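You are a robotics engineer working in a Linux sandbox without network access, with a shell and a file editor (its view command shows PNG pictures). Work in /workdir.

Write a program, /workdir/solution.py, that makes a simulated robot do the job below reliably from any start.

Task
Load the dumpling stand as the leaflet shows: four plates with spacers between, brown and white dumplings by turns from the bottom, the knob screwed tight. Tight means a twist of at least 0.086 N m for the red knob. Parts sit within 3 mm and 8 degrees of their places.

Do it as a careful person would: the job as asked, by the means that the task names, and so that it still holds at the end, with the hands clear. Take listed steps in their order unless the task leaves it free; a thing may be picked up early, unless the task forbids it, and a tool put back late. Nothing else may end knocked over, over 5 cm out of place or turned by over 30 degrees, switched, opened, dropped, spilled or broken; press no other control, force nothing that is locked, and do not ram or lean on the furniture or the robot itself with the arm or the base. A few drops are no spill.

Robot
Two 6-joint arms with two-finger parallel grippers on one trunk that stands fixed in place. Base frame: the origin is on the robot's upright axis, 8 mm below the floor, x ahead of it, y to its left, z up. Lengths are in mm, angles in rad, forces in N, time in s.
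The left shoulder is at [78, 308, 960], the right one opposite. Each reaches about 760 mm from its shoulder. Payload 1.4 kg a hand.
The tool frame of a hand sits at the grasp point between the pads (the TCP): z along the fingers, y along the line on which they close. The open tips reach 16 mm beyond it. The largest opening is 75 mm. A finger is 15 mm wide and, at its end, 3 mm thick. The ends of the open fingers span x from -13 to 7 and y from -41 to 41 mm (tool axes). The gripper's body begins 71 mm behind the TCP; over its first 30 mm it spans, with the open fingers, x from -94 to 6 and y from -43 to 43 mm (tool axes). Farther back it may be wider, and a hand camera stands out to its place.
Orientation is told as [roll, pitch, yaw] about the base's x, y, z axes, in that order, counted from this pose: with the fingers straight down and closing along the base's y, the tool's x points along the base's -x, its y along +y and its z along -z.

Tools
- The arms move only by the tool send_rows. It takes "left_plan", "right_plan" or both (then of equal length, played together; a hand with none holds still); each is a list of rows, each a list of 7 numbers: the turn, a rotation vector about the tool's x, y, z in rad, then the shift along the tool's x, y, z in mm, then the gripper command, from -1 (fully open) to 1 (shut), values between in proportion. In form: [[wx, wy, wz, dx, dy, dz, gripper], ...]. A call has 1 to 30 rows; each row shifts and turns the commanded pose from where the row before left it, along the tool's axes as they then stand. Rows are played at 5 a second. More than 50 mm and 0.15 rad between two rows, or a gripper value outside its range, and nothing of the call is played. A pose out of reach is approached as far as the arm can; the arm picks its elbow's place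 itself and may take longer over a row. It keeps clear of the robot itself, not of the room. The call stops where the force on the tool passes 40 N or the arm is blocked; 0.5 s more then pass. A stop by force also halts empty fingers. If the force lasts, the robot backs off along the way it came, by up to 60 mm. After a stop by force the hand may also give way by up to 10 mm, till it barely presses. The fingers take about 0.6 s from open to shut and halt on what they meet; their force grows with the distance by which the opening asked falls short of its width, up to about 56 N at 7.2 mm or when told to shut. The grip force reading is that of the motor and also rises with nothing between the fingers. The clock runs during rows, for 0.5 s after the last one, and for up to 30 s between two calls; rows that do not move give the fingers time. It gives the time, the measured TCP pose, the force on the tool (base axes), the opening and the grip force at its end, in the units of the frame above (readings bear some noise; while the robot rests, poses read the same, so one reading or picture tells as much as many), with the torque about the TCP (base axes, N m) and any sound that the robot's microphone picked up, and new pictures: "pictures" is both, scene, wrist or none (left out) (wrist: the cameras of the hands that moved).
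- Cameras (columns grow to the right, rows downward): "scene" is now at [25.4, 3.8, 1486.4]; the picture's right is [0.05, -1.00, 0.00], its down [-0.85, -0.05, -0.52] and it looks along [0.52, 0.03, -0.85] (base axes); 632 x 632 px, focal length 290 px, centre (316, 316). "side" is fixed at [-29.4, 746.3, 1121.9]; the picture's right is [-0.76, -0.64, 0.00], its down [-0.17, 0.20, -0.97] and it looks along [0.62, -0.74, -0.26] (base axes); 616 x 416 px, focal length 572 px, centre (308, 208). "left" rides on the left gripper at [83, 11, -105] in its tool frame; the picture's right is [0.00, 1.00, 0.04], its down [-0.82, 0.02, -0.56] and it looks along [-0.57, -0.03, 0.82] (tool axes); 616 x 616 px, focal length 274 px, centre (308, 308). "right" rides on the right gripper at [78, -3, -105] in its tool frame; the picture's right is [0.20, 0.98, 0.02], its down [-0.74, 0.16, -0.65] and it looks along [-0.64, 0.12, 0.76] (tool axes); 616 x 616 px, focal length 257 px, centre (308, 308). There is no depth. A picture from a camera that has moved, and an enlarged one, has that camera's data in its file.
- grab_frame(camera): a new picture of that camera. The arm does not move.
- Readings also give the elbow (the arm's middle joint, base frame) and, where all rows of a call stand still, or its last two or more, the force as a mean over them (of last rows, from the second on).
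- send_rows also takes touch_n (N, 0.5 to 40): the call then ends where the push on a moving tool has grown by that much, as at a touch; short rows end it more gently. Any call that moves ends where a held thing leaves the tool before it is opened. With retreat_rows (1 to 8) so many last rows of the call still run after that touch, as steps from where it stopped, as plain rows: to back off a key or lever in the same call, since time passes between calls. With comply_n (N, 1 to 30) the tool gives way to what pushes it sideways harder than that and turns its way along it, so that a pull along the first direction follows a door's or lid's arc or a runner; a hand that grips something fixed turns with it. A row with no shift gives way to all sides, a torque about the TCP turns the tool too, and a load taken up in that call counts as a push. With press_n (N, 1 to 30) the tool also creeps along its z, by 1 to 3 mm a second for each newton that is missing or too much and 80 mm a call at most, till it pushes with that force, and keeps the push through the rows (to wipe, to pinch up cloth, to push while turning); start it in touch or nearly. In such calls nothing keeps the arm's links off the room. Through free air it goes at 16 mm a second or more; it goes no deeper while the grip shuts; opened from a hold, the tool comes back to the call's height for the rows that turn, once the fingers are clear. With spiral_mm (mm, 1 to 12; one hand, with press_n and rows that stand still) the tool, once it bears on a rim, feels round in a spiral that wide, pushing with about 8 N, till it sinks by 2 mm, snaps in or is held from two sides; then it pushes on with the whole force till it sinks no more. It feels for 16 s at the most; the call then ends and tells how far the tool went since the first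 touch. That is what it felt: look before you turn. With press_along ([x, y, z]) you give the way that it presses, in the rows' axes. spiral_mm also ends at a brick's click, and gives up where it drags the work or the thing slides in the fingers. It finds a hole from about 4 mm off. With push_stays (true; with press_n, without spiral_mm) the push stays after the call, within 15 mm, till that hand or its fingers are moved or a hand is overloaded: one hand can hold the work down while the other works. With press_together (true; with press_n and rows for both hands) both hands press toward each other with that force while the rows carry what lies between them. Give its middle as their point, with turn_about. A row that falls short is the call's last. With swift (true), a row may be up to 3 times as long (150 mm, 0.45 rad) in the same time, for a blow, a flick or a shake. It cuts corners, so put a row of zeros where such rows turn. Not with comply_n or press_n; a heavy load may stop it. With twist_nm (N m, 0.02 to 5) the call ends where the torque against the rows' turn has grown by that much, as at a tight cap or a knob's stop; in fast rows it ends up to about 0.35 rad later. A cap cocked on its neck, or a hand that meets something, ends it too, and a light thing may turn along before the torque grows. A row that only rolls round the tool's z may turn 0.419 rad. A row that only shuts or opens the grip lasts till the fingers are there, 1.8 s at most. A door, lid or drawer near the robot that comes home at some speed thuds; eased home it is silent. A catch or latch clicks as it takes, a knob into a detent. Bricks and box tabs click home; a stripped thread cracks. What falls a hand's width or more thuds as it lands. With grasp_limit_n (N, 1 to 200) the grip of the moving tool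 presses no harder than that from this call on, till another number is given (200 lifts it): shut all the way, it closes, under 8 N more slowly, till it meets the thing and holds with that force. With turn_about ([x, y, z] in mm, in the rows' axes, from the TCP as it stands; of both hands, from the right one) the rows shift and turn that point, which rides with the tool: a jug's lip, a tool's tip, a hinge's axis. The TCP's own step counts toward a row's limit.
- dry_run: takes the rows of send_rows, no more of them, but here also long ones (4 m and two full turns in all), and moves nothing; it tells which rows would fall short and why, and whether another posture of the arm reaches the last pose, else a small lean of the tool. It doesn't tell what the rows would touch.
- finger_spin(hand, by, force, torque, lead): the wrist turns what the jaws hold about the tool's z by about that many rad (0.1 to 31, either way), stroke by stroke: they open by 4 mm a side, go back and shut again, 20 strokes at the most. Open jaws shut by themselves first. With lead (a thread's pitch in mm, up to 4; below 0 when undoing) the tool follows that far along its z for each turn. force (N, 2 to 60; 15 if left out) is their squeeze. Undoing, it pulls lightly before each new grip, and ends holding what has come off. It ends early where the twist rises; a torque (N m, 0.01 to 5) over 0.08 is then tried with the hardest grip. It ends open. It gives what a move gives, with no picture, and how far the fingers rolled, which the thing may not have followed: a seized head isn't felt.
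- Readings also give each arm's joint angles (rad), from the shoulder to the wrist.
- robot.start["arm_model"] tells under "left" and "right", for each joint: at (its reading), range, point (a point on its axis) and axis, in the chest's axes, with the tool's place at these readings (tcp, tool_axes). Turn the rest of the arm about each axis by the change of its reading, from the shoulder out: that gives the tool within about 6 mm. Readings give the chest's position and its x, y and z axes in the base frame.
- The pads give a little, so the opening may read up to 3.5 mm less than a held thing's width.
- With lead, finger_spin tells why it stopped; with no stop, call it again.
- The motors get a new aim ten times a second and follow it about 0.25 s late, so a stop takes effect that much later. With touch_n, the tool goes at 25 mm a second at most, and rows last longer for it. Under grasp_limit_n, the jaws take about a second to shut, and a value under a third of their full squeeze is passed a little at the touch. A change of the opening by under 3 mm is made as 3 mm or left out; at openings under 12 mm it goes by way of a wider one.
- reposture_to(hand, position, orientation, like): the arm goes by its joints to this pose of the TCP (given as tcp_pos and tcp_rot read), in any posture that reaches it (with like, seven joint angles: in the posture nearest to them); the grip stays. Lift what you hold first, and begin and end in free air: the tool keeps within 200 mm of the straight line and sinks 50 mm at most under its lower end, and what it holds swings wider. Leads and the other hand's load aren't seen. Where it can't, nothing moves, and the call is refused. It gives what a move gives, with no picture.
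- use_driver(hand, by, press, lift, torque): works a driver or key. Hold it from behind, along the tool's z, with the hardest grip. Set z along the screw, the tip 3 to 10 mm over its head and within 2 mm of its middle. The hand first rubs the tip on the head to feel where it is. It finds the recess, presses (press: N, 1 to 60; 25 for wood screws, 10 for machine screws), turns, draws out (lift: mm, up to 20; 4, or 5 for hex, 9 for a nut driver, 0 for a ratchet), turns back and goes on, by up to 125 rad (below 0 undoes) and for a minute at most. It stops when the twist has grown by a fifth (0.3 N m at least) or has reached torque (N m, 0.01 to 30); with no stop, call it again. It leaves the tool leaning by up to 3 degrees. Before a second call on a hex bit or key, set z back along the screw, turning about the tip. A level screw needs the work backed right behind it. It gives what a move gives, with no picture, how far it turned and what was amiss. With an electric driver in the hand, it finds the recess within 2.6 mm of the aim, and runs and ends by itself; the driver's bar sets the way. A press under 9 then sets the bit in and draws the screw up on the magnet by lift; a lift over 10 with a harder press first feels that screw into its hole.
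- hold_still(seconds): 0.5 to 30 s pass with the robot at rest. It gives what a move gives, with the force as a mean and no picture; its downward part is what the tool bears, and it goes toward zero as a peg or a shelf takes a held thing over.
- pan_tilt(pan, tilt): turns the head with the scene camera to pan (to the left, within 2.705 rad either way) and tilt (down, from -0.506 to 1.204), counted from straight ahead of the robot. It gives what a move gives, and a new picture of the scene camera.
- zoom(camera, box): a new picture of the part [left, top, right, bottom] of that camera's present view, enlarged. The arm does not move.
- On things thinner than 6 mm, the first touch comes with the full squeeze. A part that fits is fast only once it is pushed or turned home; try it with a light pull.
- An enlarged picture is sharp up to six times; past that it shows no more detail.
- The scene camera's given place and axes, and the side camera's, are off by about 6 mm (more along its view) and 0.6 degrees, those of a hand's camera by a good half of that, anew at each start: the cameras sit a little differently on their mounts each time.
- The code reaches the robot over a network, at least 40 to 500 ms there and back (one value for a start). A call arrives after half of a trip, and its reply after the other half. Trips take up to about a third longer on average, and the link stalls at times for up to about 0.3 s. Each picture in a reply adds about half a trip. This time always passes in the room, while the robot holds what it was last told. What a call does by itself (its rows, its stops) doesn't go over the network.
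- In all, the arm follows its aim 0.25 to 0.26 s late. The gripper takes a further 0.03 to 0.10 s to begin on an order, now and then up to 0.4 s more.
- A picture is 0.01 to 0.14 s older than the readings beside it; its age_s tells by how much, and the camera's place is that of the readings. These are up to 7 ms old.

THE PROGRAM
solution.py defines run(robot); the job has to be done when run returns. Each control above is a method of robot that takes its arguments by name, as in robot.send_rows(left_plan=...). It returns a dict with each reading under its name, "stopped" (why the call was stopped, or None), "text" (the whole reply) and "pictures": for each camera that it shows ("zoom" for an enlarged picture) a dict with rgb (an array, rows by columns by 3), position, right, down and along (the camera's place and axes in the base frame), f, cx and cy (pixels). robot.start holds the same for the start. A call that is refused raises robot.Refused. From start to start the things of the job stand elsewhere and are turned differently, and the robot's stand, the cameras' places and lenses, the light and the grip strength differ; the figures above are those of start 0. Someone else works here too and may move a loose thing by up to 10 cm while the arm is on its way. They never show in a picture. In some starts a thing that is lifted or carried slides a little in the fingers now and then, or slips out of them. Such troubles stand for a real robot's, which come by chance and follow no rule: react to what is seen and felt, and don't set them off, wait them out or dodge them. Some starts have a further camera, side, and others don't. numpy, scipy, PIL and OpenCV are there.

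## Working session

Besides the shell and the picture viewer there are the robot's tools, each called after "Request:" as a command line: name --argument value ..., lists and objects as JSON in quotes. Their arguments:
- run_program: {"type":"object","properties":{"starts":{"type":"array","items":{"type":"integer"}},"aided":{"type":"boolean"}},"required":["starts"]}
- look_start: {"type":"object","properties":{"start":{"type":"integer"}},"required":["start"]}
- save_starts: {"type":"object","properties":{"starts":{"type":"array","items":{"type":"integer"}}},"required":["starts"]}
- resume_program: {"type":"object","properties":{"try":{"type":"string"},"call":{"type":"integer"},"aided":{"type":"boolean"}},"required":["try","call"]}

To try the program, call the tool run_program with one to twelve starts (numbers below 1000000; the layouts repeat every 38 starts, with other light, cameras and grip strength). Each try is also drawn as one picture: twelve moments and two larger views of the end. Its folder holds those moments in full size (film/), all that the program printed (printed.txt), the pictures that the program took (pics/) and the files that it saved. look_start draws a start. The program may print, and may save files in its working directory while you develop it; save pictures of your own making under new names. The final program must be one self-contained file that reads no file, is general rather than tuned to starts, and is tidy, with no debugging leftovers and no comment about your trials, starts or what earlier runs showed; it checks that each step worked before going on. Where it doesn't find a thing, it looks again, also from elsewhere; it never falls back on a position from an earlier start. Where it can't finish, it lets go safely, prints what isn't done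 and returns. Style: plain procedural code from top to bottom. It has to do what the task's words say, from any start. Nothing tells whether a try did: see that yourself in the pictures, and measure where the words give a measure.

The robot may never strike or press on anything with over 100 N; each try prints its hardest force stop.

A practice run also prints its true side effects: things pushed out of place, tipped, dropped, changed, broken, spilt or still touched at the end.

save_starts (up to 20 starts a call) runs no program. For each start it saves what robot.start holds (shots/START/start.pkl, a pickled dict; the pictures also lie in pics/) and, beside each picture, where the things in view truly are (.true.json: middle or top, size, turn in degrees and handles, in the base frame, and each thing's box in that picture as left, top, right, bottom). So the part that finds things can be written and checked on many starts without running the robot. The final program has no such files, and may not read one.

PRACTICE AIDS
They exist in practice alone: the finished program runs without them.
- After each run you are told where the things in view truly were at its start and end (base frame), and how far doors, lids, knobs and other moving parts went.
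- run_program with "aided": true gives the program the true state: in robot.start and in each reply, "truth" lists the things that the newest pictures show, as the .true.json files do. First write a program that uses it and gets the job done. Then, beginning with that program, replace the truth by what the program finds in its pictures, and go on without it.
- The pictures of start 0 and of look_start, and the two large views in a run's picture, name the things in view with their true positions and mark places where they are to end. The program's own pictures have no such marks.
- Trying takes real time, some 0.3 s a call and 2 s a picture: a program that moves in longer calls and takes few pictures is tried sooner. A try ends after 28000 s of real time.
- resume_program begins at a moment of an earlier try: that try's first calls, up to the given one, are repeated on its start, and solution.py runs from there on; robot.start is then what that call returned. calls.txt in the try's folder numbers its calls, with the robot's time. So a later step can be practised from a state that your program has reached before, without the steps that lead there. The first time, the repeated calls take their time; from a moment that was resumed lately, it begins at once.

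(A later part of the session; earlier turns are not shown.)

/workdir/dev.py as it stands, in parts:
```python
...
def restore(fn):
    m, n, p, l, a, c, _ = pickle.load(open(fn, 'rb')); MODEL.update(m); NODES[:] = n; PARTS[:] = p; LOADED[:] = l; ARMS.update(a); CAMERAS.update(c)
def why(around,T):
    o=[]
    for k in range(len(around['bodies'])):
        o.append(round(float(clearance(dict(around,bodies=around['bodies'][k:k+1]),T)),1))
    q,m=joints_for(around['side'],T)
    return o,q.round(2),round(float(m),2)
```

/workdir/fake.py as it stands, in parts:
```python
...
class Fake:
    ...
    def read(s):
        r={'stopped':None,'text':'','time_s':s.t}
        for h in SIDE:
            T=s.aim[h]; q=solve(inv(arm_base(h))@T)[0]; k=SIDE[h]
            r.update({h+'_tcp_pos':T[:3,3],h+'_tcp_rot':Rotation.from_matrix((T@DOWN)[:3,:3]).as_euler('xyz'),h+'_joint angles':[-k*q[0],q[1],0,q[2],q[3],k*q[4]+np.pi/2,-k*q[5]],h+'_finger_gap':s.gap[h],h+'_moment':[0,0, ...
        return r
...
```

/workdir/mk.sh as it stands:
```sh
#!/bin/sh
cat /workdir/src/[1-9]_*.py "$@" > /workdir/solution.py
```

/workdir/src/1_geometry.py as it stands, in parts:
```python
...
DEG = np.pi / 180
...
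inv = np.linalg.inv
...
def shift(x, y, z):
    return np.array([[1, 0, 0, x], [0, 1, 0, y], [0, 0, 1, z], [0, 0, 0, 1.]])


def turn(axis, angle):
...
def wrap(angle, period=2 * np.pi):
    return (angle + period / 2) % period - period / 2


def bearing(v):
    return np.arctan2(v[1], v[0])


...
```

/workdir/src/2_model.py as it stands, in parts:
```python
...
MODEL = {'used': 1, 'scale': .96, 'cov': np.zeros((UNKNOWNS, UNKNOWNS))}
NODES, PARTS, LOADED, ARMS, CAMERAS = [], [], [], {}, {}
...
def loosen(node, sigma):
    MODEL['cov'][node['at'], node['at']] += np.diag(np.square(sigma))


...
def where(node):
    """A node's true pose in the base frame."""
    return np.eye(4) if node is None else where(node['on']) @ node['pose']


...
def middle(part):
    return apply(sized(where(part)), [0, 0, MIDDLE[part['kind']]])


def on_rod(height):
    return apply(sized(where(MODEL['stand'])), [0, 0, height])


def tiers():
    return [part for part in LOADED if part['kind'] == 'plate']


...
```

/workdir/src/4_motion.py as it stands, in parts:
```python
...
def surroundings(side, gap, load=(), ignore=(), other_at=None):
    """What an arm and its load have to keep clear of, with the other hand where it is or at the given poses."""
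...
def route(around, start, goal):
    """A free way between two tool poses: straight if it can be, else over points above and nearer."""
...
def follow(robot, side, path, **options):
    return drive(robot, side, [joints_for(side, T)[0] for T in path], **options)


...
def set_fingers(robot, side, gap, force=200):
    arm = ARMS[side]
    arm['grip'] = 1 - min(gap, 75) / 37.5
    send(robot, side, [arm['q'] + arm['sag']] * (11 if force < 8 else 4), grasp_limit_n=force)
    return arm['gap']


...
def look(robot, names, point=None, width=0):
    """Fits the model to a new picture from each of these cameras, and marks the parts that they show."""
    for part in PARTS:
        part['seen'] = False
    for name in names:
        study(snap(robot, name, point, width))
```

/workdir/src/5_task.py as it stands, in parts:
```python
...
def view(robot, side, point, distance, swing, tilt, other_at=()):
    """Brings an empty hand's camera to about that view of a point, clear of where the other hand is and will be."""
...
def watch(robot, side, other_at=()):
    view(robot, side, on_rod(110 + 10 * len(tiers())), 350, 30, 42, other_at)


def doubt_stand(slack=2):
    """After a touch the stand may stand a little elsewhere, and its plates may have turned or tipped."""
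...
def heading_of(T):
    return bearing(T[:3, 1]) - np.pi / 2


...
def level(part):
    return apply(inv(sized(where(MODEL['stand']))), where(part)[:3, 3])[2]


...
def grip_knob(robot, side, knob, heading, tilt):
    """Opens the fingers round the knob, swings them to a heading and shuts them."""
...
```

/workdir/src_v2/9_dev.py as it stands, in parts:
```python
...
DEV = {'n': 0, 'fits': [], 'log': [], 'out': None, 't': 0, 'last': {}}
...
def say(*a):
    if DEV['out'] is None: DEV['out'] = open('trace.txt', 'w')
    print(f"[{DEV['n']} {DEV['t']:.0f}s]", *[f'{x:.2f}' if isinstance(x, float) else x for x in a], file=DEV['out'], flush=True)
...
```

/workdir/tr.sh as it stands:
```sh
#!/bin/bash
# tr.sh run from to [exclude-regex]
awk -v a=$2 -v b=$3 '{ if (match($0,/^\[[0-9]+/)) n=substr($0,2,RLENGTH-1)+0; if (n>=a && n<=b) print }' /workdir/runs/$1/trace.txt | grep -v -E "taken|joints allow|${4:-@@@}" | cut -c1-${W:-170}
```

Request:
resume_program --try "011_start16" --call 667 --aided true

```text
start 16: the program ran to its end; ended at 1511 s after 257 calls; force stops 0; side effects: stand knob is still touched; picture: runs/015_start16/film.png
truly, at the start (base frame, mm): stand foot middle [454.0, 82.0, 847.0], turned -93.0 degrees; steamer plate middle [492.0, 269.0, 763.0], turned -126.0 degrees; brown dumpling middle [502.0, -232.0, 773.0], turned -100.0 degrees; brown dumpling middle [439.0, -239.0, 773.0], turned -38.0 degrees; brown dumpling middle [387.0, -261.0, 773.0], turned 142.0 degrees; black spacer middle [339.0, 166.0, 762.0], turned 102.0 degrees; steamer plate middle [483.0, 425.0, 763.0], turned 151.0 degrees; white dumpling middle [496.0, -108.0, 773.0], turned -107.0 degrees; white dumpling middle [443.0, -108.0, 773.0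], turned -49.0 degrees; white dumpling middle [382.0, -125.0, 773.0], turned -95.0 degrees; black spacer middle [357.0, 108.0, 762.0], turned 54.0 degrees; steamer plate middle [328.0, 271.0, 763.0], turned -161.0 degrees; brown dumpling middle [526.0, -168.0, 773.0], turned -115.0 degrees; brown dumpling middle [456.0, -184.0, 773.0], turned -65.0 degrees; brown dumpling middle [369.0, -183.0, 773.0], turned -26.0 degrees; black spacer middle [366.0, 49.0, 762.0], turned 54.0 degrees
truly, at the end (base frame, mm): stand foot middle [456.0, 92.0, 847.0], turned -114.0 degrees; steamer plate middle [456.0, 92.0, 780.0], turned 112.0 degrees; brown dumpling middle [450.0, 53.0, 790.0], turned -79.0 degrees; brown dumpling middle [492.0, 108.0, 790.0], turned -152.0 degrees; brown dumpling middle [450.0, 53.0, 880.0], turned 171.0 degrees; steamer plate middle [456.0, 92.0, 826.0], turned -11.0 degrees; white dumpling middle [426.0, 117.0, 835.0], turned -117.0 degrees; white dumpling middle [426.0, 116.0, 926.0], turned -89.0 degrees; white dumpling middle [450.0, 53.0, 835.0], turned -107.0 degrees; steamer plate middle [456.0, 92.0, 871.0], turned 110.0 degrees; brown dumpling middle [492.0, 105.0, 880.0], turned 115.0 degrees; brown dumpling middle [425.0, 116.0, 790.0], turned -65.0 degrees; brown dumpling middle [426.0, 117.0, 880.0], turned -43.0 degrees; black spacer middle [456.0, 93.0, 894.0], turned -21.0 degrees; steamer plate middle [456.0, 92.0, 916.0], turned -129.0 degrees; white dumpling middle [493.0, 105.0, 926.0], turned 162.0 degrees
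```

```bash
cd /workdir; W=120 ./tr.sh 015_start16 667 2000 "  drive|TRUTH (steamer|brown|white|black)|seek|settle|look" | sed 's/NOTE knob turned//' | head -150
```

```text
[667 1058s] STEP 20 screw []
[667 1058s] NOTE strokes left 50.00 [ 36.21 -93.79]
[677 1078s] STEP 20 0 []
[679 1082s]  -65.00 along -0.12 level 186.33 lean 0.07 M [0.02, 0.11, 0.04]
[681 1087s]  -65.00 along -0.00 level 186.11 lean 0.10 M [0.09, 0.14, 0.05]
[687 1098s] STEP 20 1 []
[689 1102s]  -65.00 along -0.04 level 185.94 lean 0.08 M [0.0, 0.11, 0.02]
[691 1107s]  -65.00 along -0.02 level 185.70 lean 0.07 M [0.01, 0.13, 0.06]
[697 1118s] STEP 20 2 []
[699 1122s]  -65.00 along -0.06 level 185.48 lean 0.03 M [0.02, 0.13, 0.07]
[701 1127s]  -65.00 along -0.02 level 185.26 lean 0.04 M [0.01, 0.09, 0.04]
[709 1140s] STEP 20 3 []
[711 1144s]  -65.00 along -0.10 level 185.03 lean 0.04 M [0.01, 0.2, 0.01]
[713 1149s]  -65.00 along -0.01 level 184.81 lean 0.02 M [-0.09, -0.03, 0.07]
[719 1159s] STEP 20 4 []
[721 1163s]  -65.00 along -0.07 level 184.61 lean 0.03 M [0.0, 0.13, 0.04]
[723 1168s]  -65.00 along 0.04 level 184.38 lean 0.03 M [-0.01, 0.03, 0.04]
[729 1179s] STEP 20 5 []
[731 1183s]  -65.00 along -0.10 level 184.18 lean 0.01 M [0.0, 0.18, 0.03]
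[733 1188s]  -65.00 along 0.00 level 183.92 lean 0.01 M [-0.02, -0.05, 0.04]
[740 1200s] STEP 20 6 []
[742 1204s]  -65.00 along -0.03 level 183.70 lean 0.01 M [0.06, 0.03, 0.04]
[744 1209s]  -65.00 along -0.05 level 183.47 lean 0.01 M [-0.07, -0.08, -0.03]
[753 1223s] STEP 20 7 []
[755 1227s]  -65.00 along -0.03 level 183.30 lean 0.00 M [0.08, 0.13, 0.04]
[757 1232s]  -65.00 along 0.02 level 183.06 lean 0.01 M [0.05, 0.06, 0.03]
[763 1243s] STEP 20 8 []
[764 1247s] TRUTH stand foot (455.0, 83.0, 847.0, 0, -93.0)
[765 1247s]  -65.00 along -0.02 level 182.84 lean 0.01 M [0.05, 0.01, 0.02]
[767 1252s]  -65.00 along -0.06 level 182.61 lean 0.01 M [0.02, -0.12, 0.02]
[773 1262s] STEP 20 9 []
[775 1266s]  -65.00 along -0.06 level 182.38 lean 0.00 M [-0.02, 0.01, 0.07]
[776 1272s] TRUTH stand foot (455.0, 82.0, 847.0, 0, -94.0)
[777 1272s]  -65.00 along 0.02 level 182.15 lean 0.05 M [-0.11, -0.21, -0.02]
[783 1283s] STEP 20 10 []
[785 1287s]  -65.00 along -0.07 level 181.98 lean 0.01 M [-0.03, -0.07, 0.02]
[787 1292s]  -65.00 along -0.03 level 181.73 lean 0.00 M [0.05, 0.06, 0.08]
[793 1303s] TRUTH stand foot (455.0, 83.0, 847.0, 0, -94.0)
[793 1303s] STEP 20 11 []
[795 1307s]  -65.00 along -0.02 level 181.50 lean 0.02 M [0.08, 0.02, 0.02]
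[797 1312s]  -65.00 along -0.03 level 181.28 lean 0.04 M [-0.09, -0.23, 0.0]
[803 1323s] STEP 20 12 []
[805 1325s]  -26.00 along -0.04 level 181.01 lean 0.02 M [-0.14, 0.11, 0.06]
[807 1328s]  -26.00 along -0.00 level 180.98 lean 0.00 M [-0.05, 0.04, -0.01]
[809 1332s]  -26.00 along -0.03 level 180.95 lean 0.03 M [-0.1, -0.16, 0.01]
[811 1335s]  -26.00 along -0.01 level 180.86 lean 0.01 M [-0.02, 0.13, 0.02]
[813 1338s]  -26.00 along -0.00 level 180.75 lean 0.00 M [-0.06, -0.04, 0.05]
[819 1348s] STEP 20 13 []
[821 1350s]  -26.00 along -0.04 level 180.61 lean 0.01 M [-0.08, -0.01, 0.04]
[823 1353s]  -26.00 along 0.00 level 180.52 lean 0.02 M [0.06, 0.12, 0.05]
[825 1356s]  -26.00 along -0.01 level 180.50 lean 0.01 M [-0.06, -0.07, -0.01]
[827 1360s]  -26.00 along -0.02 level 180.42 lean 0.04 M [0.12, 0.06, 0.01]
[829 1363s]  -26.00 along -0.01 level 180.31 lean 0.01 M [-0.05, -0.03, -0.01]
[835 1373s] STEP 20 14 []
[837 1375s]  -26.00 along -0.02 level 180.20 lean 0.01 M [-0.1, 0.02, 0.03]
[839 1378s]  -26.00 along -0.03 level 180.16 lean 0.03 M [0.06, 0.02, 0.01]
[841 1382s]  -26.00 along -0.07 level 180.05 lean 0.03 M [-0.03, -0.12, -0.01]
[843 1384s]  -26.00 along -0.05 level 179.96 lean 0.00 M [-0.12, -0.07, 0.02]
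[845 1388s]  -26.00 along 0.03 level 179.88 lean 0.03 M [0.02, 0.07, 0.04]
[851 1398s] STEP 20 15 []
[853 1400s]  -26.00 along -0.09 level 179.73 lean 0.02 M [-0.13, 0.01, 0.0]
[855 1404s]  -26.00 along -0.02 level 179.66 lean 0.02 M [-0.12, -0.15, 0.01]
[857 1407s]  -26.00 along 0.03 level 179.58 lean 0.02 M [0.03, 0.06, 0.02]
[859 1410s]  -26.00 along -0.02 level 179.50 lean 0.01 M [0.0, 0.01, 0.03]
[861 1413s]  -26.00 along 0.01 level 179.43 lean 0.03 M [0.0, 0.04, -0.02]
[868 1424s] STEP 20 16 []
[870 1427s]  -26.00 along -0.03 level 179.38 lean 0.00 M [-0.03, 0.02, 0.03]
[872 1430s]  -26.00 along -0.00 level 179.33 lean 0.02 M [0.2, 0.23, 0.03]
[874 1433s]  -26.00 along 0.03 level 179.24 lean 0.05 M [0.02, 0.08, 0.03]
[876 1436s]  -26.00 along -0.02 level 179.11 lean 0.04 M [0.15, 0.07, 0.03]
[878 1439s]  -26.00 along -0.03 level 179.06 lean 0.08 M [0.11, 0.0, 0.03]
[884 1449s] STEP 20 17 []
[886 1452s]  -26.00 along -0.03 level 179.07 lean 0.01 M [0.05, 0.09, 0.05]
[888 1455s]  -26.00 along 0.03 level 178.97 lean 0.04 M [0.1, 0.12, 0.02]
[890 1458s]  -26.00 along -0.06 level 178.88 lean 0.01 M [-0.01, -0.06, 0.05]
[892 1461s]  -26.00 along -0.01 level 178.74 lean 0.09 M [0.13, 0.11, 0.01]
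[894 1464s]  -26.00 along -0.03 level 178.60 lean 0.02 M [-0.03, -0.02, 0.06]
[902 1477s] STEP 20 18 []
[904 1479s]  -26.00 along -0.07 level 178.22 lean 0.03 M [-0.08, -0.04, 0.06]
[906 1482s]  -26.00 along -0.01 level 178.17 lean 0.02 M [-0.11, -0.01, 0.01]
[908 1485s]  -26.00 along -0.00 level 178.13 lean 0.06 M [-0.12, -0.21, 0.0]
[910 1488s]  -26.00 along -0.20 level 178.14 lean 0.06 M [0.17, -0.03, 0.02]
[912 1492s]  -26.00 along -0.55 level 178.10 lean 0.02 M [0.02, -0.02, 0.03]
[918 1502s] STEP 20 19 []
[920 1504s]  -26.00 along -0.20 level 178.07 lean 0.02 M [-0.04, 0.02, 0.06]
[921 1507s] TRUTH stand foot (454.0, 83.0, 847.0, 0, -97.0)
[922 1507s]  -26.00 along -3.01 level 178.09 lean 0.01 M [0.09, 0.08, 0.25]
[923 1510s] TRUTH stand foot (456.0, 92.0, 847.0, 0, -114.0)
[924 1510s]  -26.00 along -16.92 level 178.03 lean 0.08 M [0.01, 0.08, 0.17]
[924 1510s] END 20 cpu 51.27
```

```bash
cd /workdir && cat > /tmp/x.py <<'E'

RESUME='/workdir/runs/015_start16/c0918.pkl'
def load(robot):
    knob=LOADED[-1]; side='left'; tilt=50*DEG
    def series(n,d,stop=5,**o):
        axis, start = shift(*middle(knob)), where(ARMS[side]); b0=bearing(where(tiers()[-1])[:3, 0])
        for k in range(1,n+1):
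            try: follow(robot, side, [axis @ turn(2, a*d*DEG) @ inv(axis) @ start for a in np.linspace(k-1,k,int(abs(d)/2.5)+1)[1:]], learn=0, **o); st=None
            except RuntimeError as e: st=e
            doubt_stand(); loosen(MODEL['stand'], [0, 0, 0, .01, .01, .05]); loosen(knob, [.2, .2, .5, .005, .005, 0])
            look(robot,['right'],on_rod(130),280)
            al=wrap(bearing(where(tiers()[-1])[:3, 0])-b0)/DEG
            say('NOTE',k*d,'hand',wrap(heading_of(where(ARMS[side]))-heading_of(start))/DEG,'along',al,'level',level(knob),'M',DEV['last']['left_moment'],'F',DEV['last']['left_ft_force'],'gap',ARMS[side]['gap'],st)
            if abs(al)>stop or st: break
    say('NOTE A'); series(16,-5,push=2)
    say('NOTE B'); series(10,5,push=2)
    grip_knob(robot,side,knob,36*DEG,tilt)
    say('NOTE C'); series(2,-60,push=2,twist_nm=.12)
    for push in (10,20,32):
        grip_knob(robot,side,knob,10*DEG,tilt); set_fingers(robot,side,0,200)
        say('NOTE D',push); series(12,-6,push=push)
E
./mk.sh /tmp/x.py
```

```text
(no output)
```

Request:
resume_program --try "015_start16" --call 918 --aided true

```text
start 16: the program ran to its end; ended at 1612 s after 110 calls; force stops 0; side effects: stand knob is still touched; picture: runs/016_start16/film.png
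truly, at the start (base frame, mm): stand foot middle [454.0, 82.0, 847.0], turned -93.0 degrees; steamer plate middle [492.0, 269.0, 763.0], turned -126.0 degrees; brown dumpling middle [502.0, -232.0, 773.0], turned -100.0 degrees; brown dumpling middle [439.0, -239.0, 773.0], turned -38.0 degrees; brown dumpling middle [387.0, -261.0, 773.0], turned 142.0 degrees; black spacer middle [339.0, 166.0, 762.0], turned 102.0 degrees; steamer plate middle [483.0, 425.0, 763.0], turned 151.0 degrees; white dumpling middle [496.0, -108.0, 773.0], turned -107.0 degrees; white dumpling middle [443.0, -108.0, 773.0], turned -49.0 degrees; white dumpling middle [382.0, -125.0, 773.0], turned -95.0 degrees; black spacer middle [357.0, 108.0, 762.0], turned 54.0 degrees; steamer plate middle [328.0, 271.0, 763.0], turned -161.0 degrees; brown dumpling middle [526.0, -168.0, 773.0], turned -115.0 degrees; brown dumpling middle [456.0, -184.0, 773.0], turned -65.0 degrees; brown dumpling middle [369.0, -183.0, 773.0], turned -26.0 degrees; black spacer middle [366.0, 49.0, 762.0], turned 54.0 degrees
truly, at the end (base frame, mm): stand foot middle [458.0, 96.0, 847.0], turned -114.0 degrees; steamer plate middle [458.0, 95.0, 780.0], turned 111.0 degrees; brown dumpling middle [452.0, 56.0, 790.0], turned -80.0 degrees; brown dumpling middle [495.0, 110.0, 790.0], turned -153.0 degrees; brown dumpling middle [451.0, 57.0, 880.0], turned 169.0 degrees; steamer plate middle [458.0, 95.0, 825.0], turned -13.0 degrees; white dumpling middle [429.0, 121.0, 835.0], turned -118.0 degrees; white dumpling middle [429.0, 120.0, 925.0], turned -90.0 degrees; white dumpling middle [451.0, 56.0, 835.0], turned -109.0 degrees; steamer plate middle [458.0, 95.0, 871.0], turned 109.0 degrees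; brown dumpling middle [495.0, 108.0, 880.0], turned 113.0 degrees; brown dumpling middle [427.0, 120.0, 790.0], turned -66.0 degrees; brown dumpling middle [429.0, 121.0, 880.0], turned -45.0 degrees; black spacer middle [459.0, 96.0, 893.0], turned -23.0 degrees; steamer plate middle [458.0, 95.0, 916.0], turned -131.0 degrees; white dumpling middle [493.0, 107.0, 925.0], turned 159.0 degrees
```

```bash
cd /workdir; W=200 ./tr.sh 016_start16 667 2000 "  drive|TRUTH|seek|settle|look" | head -150
```

```text
[918 1502s] NOTE A
[920 1503s] NOTE -5 hand -5.21 along -0.10 level 178.02 M [0.07, 0.04, -0.01] F [1.4, -2.0, 3.7] gap 29.40 None
[922 1505s] NOTE -10 hand -9.93 along -0.17 level 177.98 M [-0.02, 0.06, 0.05] F [0.9, -1.8, 3.5] gap 29.40 None
[924 1506s] NOTE -15 hand -14.94 along -0.22 level 177.92 M [0.02, 0.07, 0.06] F [1.1, -1.8, 2.5] gap 29.40 None
[926 1508s] NOTE -20 hand -19.85 along -0.32 level 177.92 M [0.04, 0.13, 0.09] F [1.8, -2.0, 2.9] gap 29.40 None
[928 1509s] NOTE -25 hand -24.75 along -0.38 level 177.98 M [0.09, -0.05, 0.1] F [-1.7, -1.8, 2.5] gap 29.40 None
[930 1511s] NOTE -30 hand -29.70 along -0.49 level 177.95 M [0.09, 0.04, 0.09] F [0.9, -0.8, 2.3] gap 29.40 None
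[932 1512s] NOTE -35 hand -34.44 along -0.61 level 178.00 M [-0.04, -0.02, 0.12] F [0.3, -1.0, 3.9] gap 29.40 None
[934 1514s] NOTE -40 hand -39.30 along -0.72 level 177.96 M [-0.05, 0.06, 0.14] F [1.0, -1.9, 2.2] gap 29.40 None
[936 1515s] NOTE -45 hand -44.29 along -1.18 level 177.87 M [0.09, -0.02, 0.22] F [0.5, -2.7, 2.2] gap 29.40 None
[938 1517s] NOTE -50 hand -49.78 along -3.21 level 177.85 M [-0.03, -0.1, 0.11] F [-0.4, -0.9, 2.5] gap 29.40 None
[940 1518s] NOTE -55 hand -54.34 along -4.26 level 177.90 M [0.13, 0.0, 0.27] F [-0.8, -1.8, 2.9] gap 29.40 None
[942 1520s] NOTE -60 hand -58.79 along -8.15 level 177.86 M [-0.04, 0.11, 0.19] F [0.3, -1.4, 3.4] gap 29.40 None
[942 1520s] NOTE B
[944 1522s] NOTE 5 hand 3.63 along 0.82 level 177.82 M [-0.05, -0.18, -0.15] F [-3.1, 2.1, 2.5] gap 29.40 None
[946 1523s] NOTE 10 hand 8.79 along 1.21 level 177.87 M [-0.13, -0.14, -0.15] F [-2.7, 1.4, 3.3] gap 29.40 None
[948 1525s] NOTE 15 hand 13.65 along 2.67 level 177.80 M [-0.02, 0.08, -0.19] F [-0.6, 0.5, 0.8] gap 29.40 None
[950 1526s] NOTE 20 hand 18.90 along 2.92 level 177.84 M [0.04, 0.07, -0.07] F [-0.8, 2.2, 0.4] gap 29.40 None
[952 1528s] NOTE 25 hand 23.79 along 3.12 level 177.83 M [-0.13, -0.28, -0.17] F [-1.9, 2.5, 0.5] gap 29.40 None
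[954 1529s] NOTE 30 hand 28.61 along 3.31 level 177.83 M [0.15, 0.09, -0.09] F [-0.1, 0.0, 1.3] gap 29.40 None
[956 1531s] NOTE 35 hand 33.97 along 3.35 level 177.76 M [0.18, 0.13, -0.07] F [0.0, 0.7, 2.4] gap 29.40 None
[958 1532s] NOTE 40 hand 39.12 along 3.45 level 177.66 M [0.07, 0.14, -0.13] F [-1.0, 2.9, 0.9] gap 29.40 None
[960 1534s] NOTE 45 hand 44.08 along 3.49 level 177.66 M [0.17, 0.06, -0.03] F [-0.6, 0.4, 1.9] gap 29.40 None
[962 1535s] NOTE 50 hand 49.17 along 3.57 level 177.68 M [0.15, 0.08, -0.04] F [-1.4, 0.2, 1.6] gap 29.40 None
[967 1545s] NOTE C
[968 1547s] TEXT send_rows ['stopped in row 5 (left hand): the torque grew by the amount asked; the commanded pose is now the measured one']
[969 1547s] NOTE -60 hand -10.35 along -0.11 level 177.71 M [0.26, 0.07, -0.06] F [-0.3, 1.3, -0.2] gap 29.40 the left arm was stopped: stopped in row 5 (left hand): the torque grew by the amount aske
[981 1563s] NOTE D 10
[983 1565s] NOTE -6 hand -6.12 along -0.07 level 177.83 M [0.05, 0.25, 0.08] F [1.0, -0.3, 7.8] gap 28.80 None
[985 1566s] NOTE -12 hand -11.83 along -0.18 level 177.90 M [0.01, 0.07, 0.11] F [0.4, -1.7, 9.3] gap 28.80 None
[987 1568s] NOTE -18 hand -17.37 along -0.31 level 177.86 M [0.0, 0.04, 0.07] F [1.0, 0.3, 9.4] gap 28.80 None
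[989 1569s] NOTE -24 hand -23.38 along -0.38 level 177.79 M [-0.02, 0.04, 0.09] F [1.6, -0.9, 8.7] gap 28.80 None
[991 1571s] NOTE -30 hand -28.47 along -3.51 level 177.76 M [-0.1, 0.11, 0.19] F [0.4, -0.6, 8.7] gap 28.80 None
[993 1572s] NOTE -36 hand -33.98 along -5.38 level 177.71 M [0.02, 0.27, 0.3] F [1.0, -1.9, 9.8] gap 28.80 None
[1001 1585s] NOTE D 20
[1003 1586s] NOTE -6 hand -6.45 along -0.17 level 177.83 M [0.28, 0.5, 0.22] F [-0.1, -1.9, 18.0] gap 29.40 None
[1005 1588s] NOTE -12 hand -11.77 along -0.37 level 177.87 M [0.1, 0.07, 0.21] F [0.2, -1.3, 18.1] gap 29.10 None
[1007 1589s] NOTE -18 hand -16.63 along -3.09 level 177.78 M [-0.01, -0.16, 0.29] F [-2.8, 0.7, 18.1] gap 29.10 None
[1009 1591s] NOTE -24 hand -21.91 along -6.05 level 177.69 M [0.01, -0.2, 0.44] F [-2.2, -0.2, 18.2] gap 29.10 None
[1016 1602s] NOTE D 32
[1018 1604s] NOTE -6 hand -6.31 along -0.78 level 177.69 M [0.19, -0.1, 0.21] F [-0.8, -2.5, 27.1] gap 28.80 None
[1020 1606s] NOTE -12 hand -11.55 along -0.99 level 177.68 M [0.29, 0.31, 0.55] F [-0.4, -2.1, 28.7] gap 28.80 None
[1022 1608s] NOTE -18 hand -16.77 along -1.23 level 177.70 M [0.0, -0.13, 0.41] F [-1.9, -1.0, 28.5] gap 28.80 None
[1024 1609s] NOTE -24 hand -22.74 along -2.25 level 177.65 M [0.05, -0.28, 0.45] F [-2.9, -0.3, 27.8] gap 28.60 None
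[1026 1611s] NOTE -30 hand -28.35 along -3.77 level 177.63 M [0.06, -0.05, 0.45] F [-2.6, -1.1, 28.7] gap 28.60 None
[1028 1612s] NOTE -36 hand -33.33 along -6.41 level 177.58 M [-0.04, -0.01, 0.47] F [-1.6, -0.4, 28.2] gap 28.60 None
[1028 1612s] END 20 cpu 9.96
```

```bash
cd /workdir && W=260 ./tr.sh 011_start6 90 200 "  drive|settle|TRUTH (steamer|brown)" | head -70
```

```text
[93 210s] look scene survey<recover s=0.941 12 
[93 210s] look scene survey<recover s=0.941 3 
[93 210s] look scene survey<recover s=0.941 17 
[94 218s] TRUTH stand foot (428.0, -99.0, 842.0, 1, -110.0)
[95 218s] TRUTH stand foot (429.0, -99.0, 842.0, 1, -110.0)
[95 218s] look left turn_plate<present_well s=0.941 1 
[96 218s] TRUTH stand foot (429.0, -99.0, 842.0, 1, -109.0)
[96 218s] look right turn_plate<present_well s=0.941 6 pl3:0.60/8(0.4 0.5 2.1|0.3 0.2) pl1:0.56/10(-0.4 0.2 -0.8|0.1 -0.1)
[97 221s] TRUTH stand foot (427.0, -100.0, 842.0, 1, -108.0)
[98 222s] TRUTH stand foot (425.0, -99.0, 843.0, 2, -108.0)
[100 225s] TRUTH stand foot (425.0, -99.0, 843.0, 3, -108.0)
[100 225s] NOTE turn left -70.00 slip 0.02
[101 230s] TRUTH stand foot (417.0, -95.0, 845.0, 5, -116.0)
[102 230s] seek pl3 [0. 0. 0. 0. 0. 0. 0. 0. 0. 0.]
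[102 230s] look left turn_plate<present_well s=0.941 1 
[102 230s] NOTE turn left -70.00 slip -69.97
[103 233s] TRUTH stand foot (407.0, -100.0, 842.0, 1, -132.0)
[104 237s] TRUTH stand foot (388.0, -94.0, 841.0, 0, -155.0)
[104 237s] TRUTH black spacer (333.0, -43.0, 760.0, 0, 155.0)
[104 237s] TRUTH black spacer (326.0, -116.0, 760.0, 0, -43.0)
[106 243s] look left inspect<turn_plate s=0.941 17 pl3:0.07/4 st4:0.13/3 br6:0.43/5 sp19:0.85/37(-1.6 1.4 0.3|0.4 0.1) sp18:0.07/1
[107 243s] look right inspect<turn_plate s=0.941 8 pl3:0.09/7 st4:0.06/1 br6:0.27/6 sp18:0.15/1 sp19:0.12/1
[109 248s] look left turn_plate<present_well s=0.941 11 pl3:0.05/2 st4:0.12/2 br6:0.44/6 sp19:0.30/20(-0.9 -0.1 0.2|0.0 0.4) sp18:0.06/0
[110 248s] look right turn_plate<present_well s=0.941 7 pl3:0.08/0 st4:0.12/10(-6.8 2.9 -0.4|0.1 0.2) pl1:0.49/1 br6:0.33/0 sp19:0.00/0
[110 248s] NOTE TROUBLE the top plate is not where it was
[110 248s] STEP 2 dumpling [('pl3', 4), ('br6', 2), ('sp18', 2), ('sp19', 2)]
[117 266s] seek st4 (np.int64(40), array([0.51, 0.51, 0.53, 0.54]))
[117 266s] seek pl3 (np.int64(15), array([0.72, 0.73, 0.76, 0.77]))
[117 266s] look scene survey<recover s=0.942 11 pl3:0.80/14(24.0 -27.0 0.0|0.3 -2.0) sp19:0.13/1 sp18:0.25/1
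[117 266s] look scene survey<recover s=0.942 3 
[117 266s] look scene survey<recover s=0.942 17 sp18:0.30/2
[117 266s] FOUND sp18 0.51 [ 324. -151.  780.] lean 0.54 0.94
[117 266s] FOUND sp19 0.44 [327. -36. 761.] lean 1.39 0.86
[117 266s] NOTE TROUBLE the right arm finds no free way
[117 266s] STEP 2 dumpling []
[121 278s] look scene survey<recover s=0.942 11 
[121 278s] look scene survey<recover s=0.942 3 
[121 278s] look scene survey<recover s=0.942 16 
[121 278s] cand sp20 0.53 [ 332. -155.  761.] lean 0.00
[121 278s] cand sp20 0.51 [ 332. -156.  761.] lean 0.00
[121 278s] FOUND sp20 0.42 [319. -35. 779.] lean 0.67 0.87
[123 289s] look left turn_plate<present_well s=0.942 1 
[124 289s] look right turn_plate<present_well s=0.942 7 sp18:0.13/1 sp20:0.22/1
[126 293s] NOTE turn left -57.95 slip 0.14
[127 298s] TRUTH stand foot (389.0, -94.0, 842.0, 0, -155.0)
[127 298s] TRUTH black spacer (324.0, -116.0, 760.0, 0, -42.0)
[128 298s] seek pl3 [0. 0. 0. 0. 0. 0. 0. 0. 0.]
[128 298s] look left turn_plate<present_well s=0.942 1 
[128 298s] NOTE turn left -57.96 slip -57.82
[129 301s] NOTE TROUBLE the right arm finds no free way
[129 301s] STEP 2 dumpling []
[134 312s] seek st4 (np.int64(61), array([0.46, 0.47, 0.48, 0.49]))
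[134 312s] seek pl3 (np.int64(18), array([0.76, 0.76, 0.76, 0.76]))
[134 312s] look scene survey<recover s=0.942 10 
[134 312s] look scene survey<recover s=0.942 3 
[134 312s] look scene survey<recover s=0.942 16 
[134 312s] cand sp19 0.52 [ 332. -155.  761.] lean 0.00
[134 312s] cand sp19 0.50 [ 332. -155.  761.] lean 0.00
[134 312s] cand sp19 0.45 [327. -35. 761.] lean 0.00
[134 312s] FOUND sp19 0.36 [ 833. -136.  761.] lean 88.45 0.75
[134 312s] NOTE TROUBLE the right arm finds no free way
[134 312s] STEP 2 dumpling []
[138 324s] look scene survey<recover s=0.942 12 
[138 324s] look scene survey<recover s=0.942 3 
[138 324s] look scene survey<recover s=0.942 17 
[138 324s] NOTE TROUBLE the right arm finds no free way
[138 324s] STEP 2 dumpling []
[142 330s] look scene survey<recover s=0.942 12 
[142 330s] look scene survey<recover s=0.942 3 
[142 330s] look scene survey<recover s=0.942 17 
```

```bash
cd /workdir && cat > t9.py <<'E'
exec(open("dev.py").read())
import json
print([ [t['name'][0] for t in pickle.load(open(f,'rb'))[0][2]['truth'] if 'dumpl' in t['name']][0] for f in sorted(glob.glob('runs/008_start*/log.pkl')+glob.glob('runs/011_start*/log.pkl'))])
for s in range(20):
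    j=json.load(open(glob.glob(f'shots/{s}/pics/*scene.true.json')[0])); j=j if isinstance(j,list) else j.get('things') or list(j.values())[0]
    print(''.join(t['name'][0] for t in j if 'dumpl' in t['name']),end=' ')
print()
def travel(robot,side,T):
    arm=ARMS[side]; around=surroundings(side,75); print(side,T[:3,3],why(around,T),why(around,where(arm)))
    t=time.time()
    try: print(len(route(around,where(arm),T)),time.time()-t)
    except RuntimeError as e: print(e)
restore('runs/011_start6/c0117.pkl')
for side,y in (('right',0),('left',0),('left',330),('right',-330)): view(None,side,np.array([480,y,750]),350,0,10)
restore('runs/011_start6/c0129.pkl')
watch(None,'right'); watch(None,'left')
E
python3 t9.py
```

```text
['b', 'b', 'b', 'b', 'b', 'b', 'b', 'b', 'b', 'b', 'b', 'b', 'b', 'b', 'b', 'b', 'b', 'b']
bbbwwwbbb bbbwwwbbb bbbwwwbbb bbbwwwbbb bbbwwwbbb bbbwwwbbb bbbwwwbbb bbbwwwbbb bbbwwwbbb bbbwwwbbb bbbwwwbbb bbbwwwbbb bbbwwwbbb bbbwwwbbb bbbwwwbbb bbbwwwbbb bbbwwwbbb bbbwwwbbb bbbwwwbbb bbbwwwbbb 
right [419.5  -43.22 964.35] ([30.0, 30.0, 30.0, 30.0, 30.0, 30.0, 30.0, 30.0], array([ 0.6 ,  0.81,  0.75,  1.41,  0.01, -0.02]), 0.08) ([30.0, 30.0, 30.0, 30.0, 30.0, 30.0, 30.0, 30.0], array([-0.75, -0.13,  1.76,  1.26,  0.02, -0.05]), 0.22)
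48 0.04926156997680664
left [419.5   43.22 964.35] ([30.0, 30.0, 30.0, 30.0, 30.0, 30.0, 30.0, 30.0], array([-0.62,  0.79,  0.79,  1.4 , -0.01, -0.  ]), 0.16) ([30.0, 30.0, 30.0, 30.0, 30.0, 30.0, 30.0, 30.0], array([ 0.75, -0.16,  1.77,  1.29, -0.  ,  0.05]), 0.28)
48 0.011244773864746094
left [405.84 324.7  964.35] ([30.0, 30.0, 30.0, 30.0, 30.0, 30.0, 30.0, 30.0], array([ 0.05,  0.32,  1.51,  1.14,  0.  , -0.02]), 0.42) ([30.0, 30.0, 30.0, 30.0, 30.0, 30.0, 30.0, 30.0], array([ 0.75, -0.16,  1.77,  1.29, -0.  ,  0.05]), 0.28)
24 0.005857944488525391
right [ 405.84 -324.7   964.35] ([30.0, 30.0, 30.0, 30.0, 30.0, 30.0, 30.0, 30.0], array([-0.07,  0.36,  1.47,  1.14,  0.  ,  0.  ]), 0.34) ([30.0, 30.0, 30.0, 30.0, 30.0, 30.0, 30.0, 30.0], array([-0.75, -0.13,  1.76,  1.26,  0.02, -0.05]), 0.22)
24 0.006208658218383789
right [ 304.37 -245.32 1006.42] ([30.0, 30.0, 30.0, 30.0, 30.0, 30.0, 30.0, 30.0], array([-0.07, -0.27,  2.04,  1.04,  0.67, -1.06]), 0.45) ([22.6, 21.6, 9.1, 30.0, -15.2, -21.2, 30.0, 30.0], array([ 0.77,  0.25,  2.3 ,  0.03, -0.43,  0.54]), 0.74)
the right arm finds no free way
left [ 353.53   86.45 1006.42] ([30.0, 30.0, 30.0, 30.0, 30.0, 30.0, 30.0, 30.0], array([-0.46,  0.05,  1.77,  0.84, -0.58,  0.79]), 0.72) ([30.0, 30.0, 30.0, 30.0, 30.0, 30.0, 30.0, 30.0], array([ 0.74, -0.16,  1.77,  1.29, -0.  ,  0.05]), 0.28)
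43 0.010356426239013672
```

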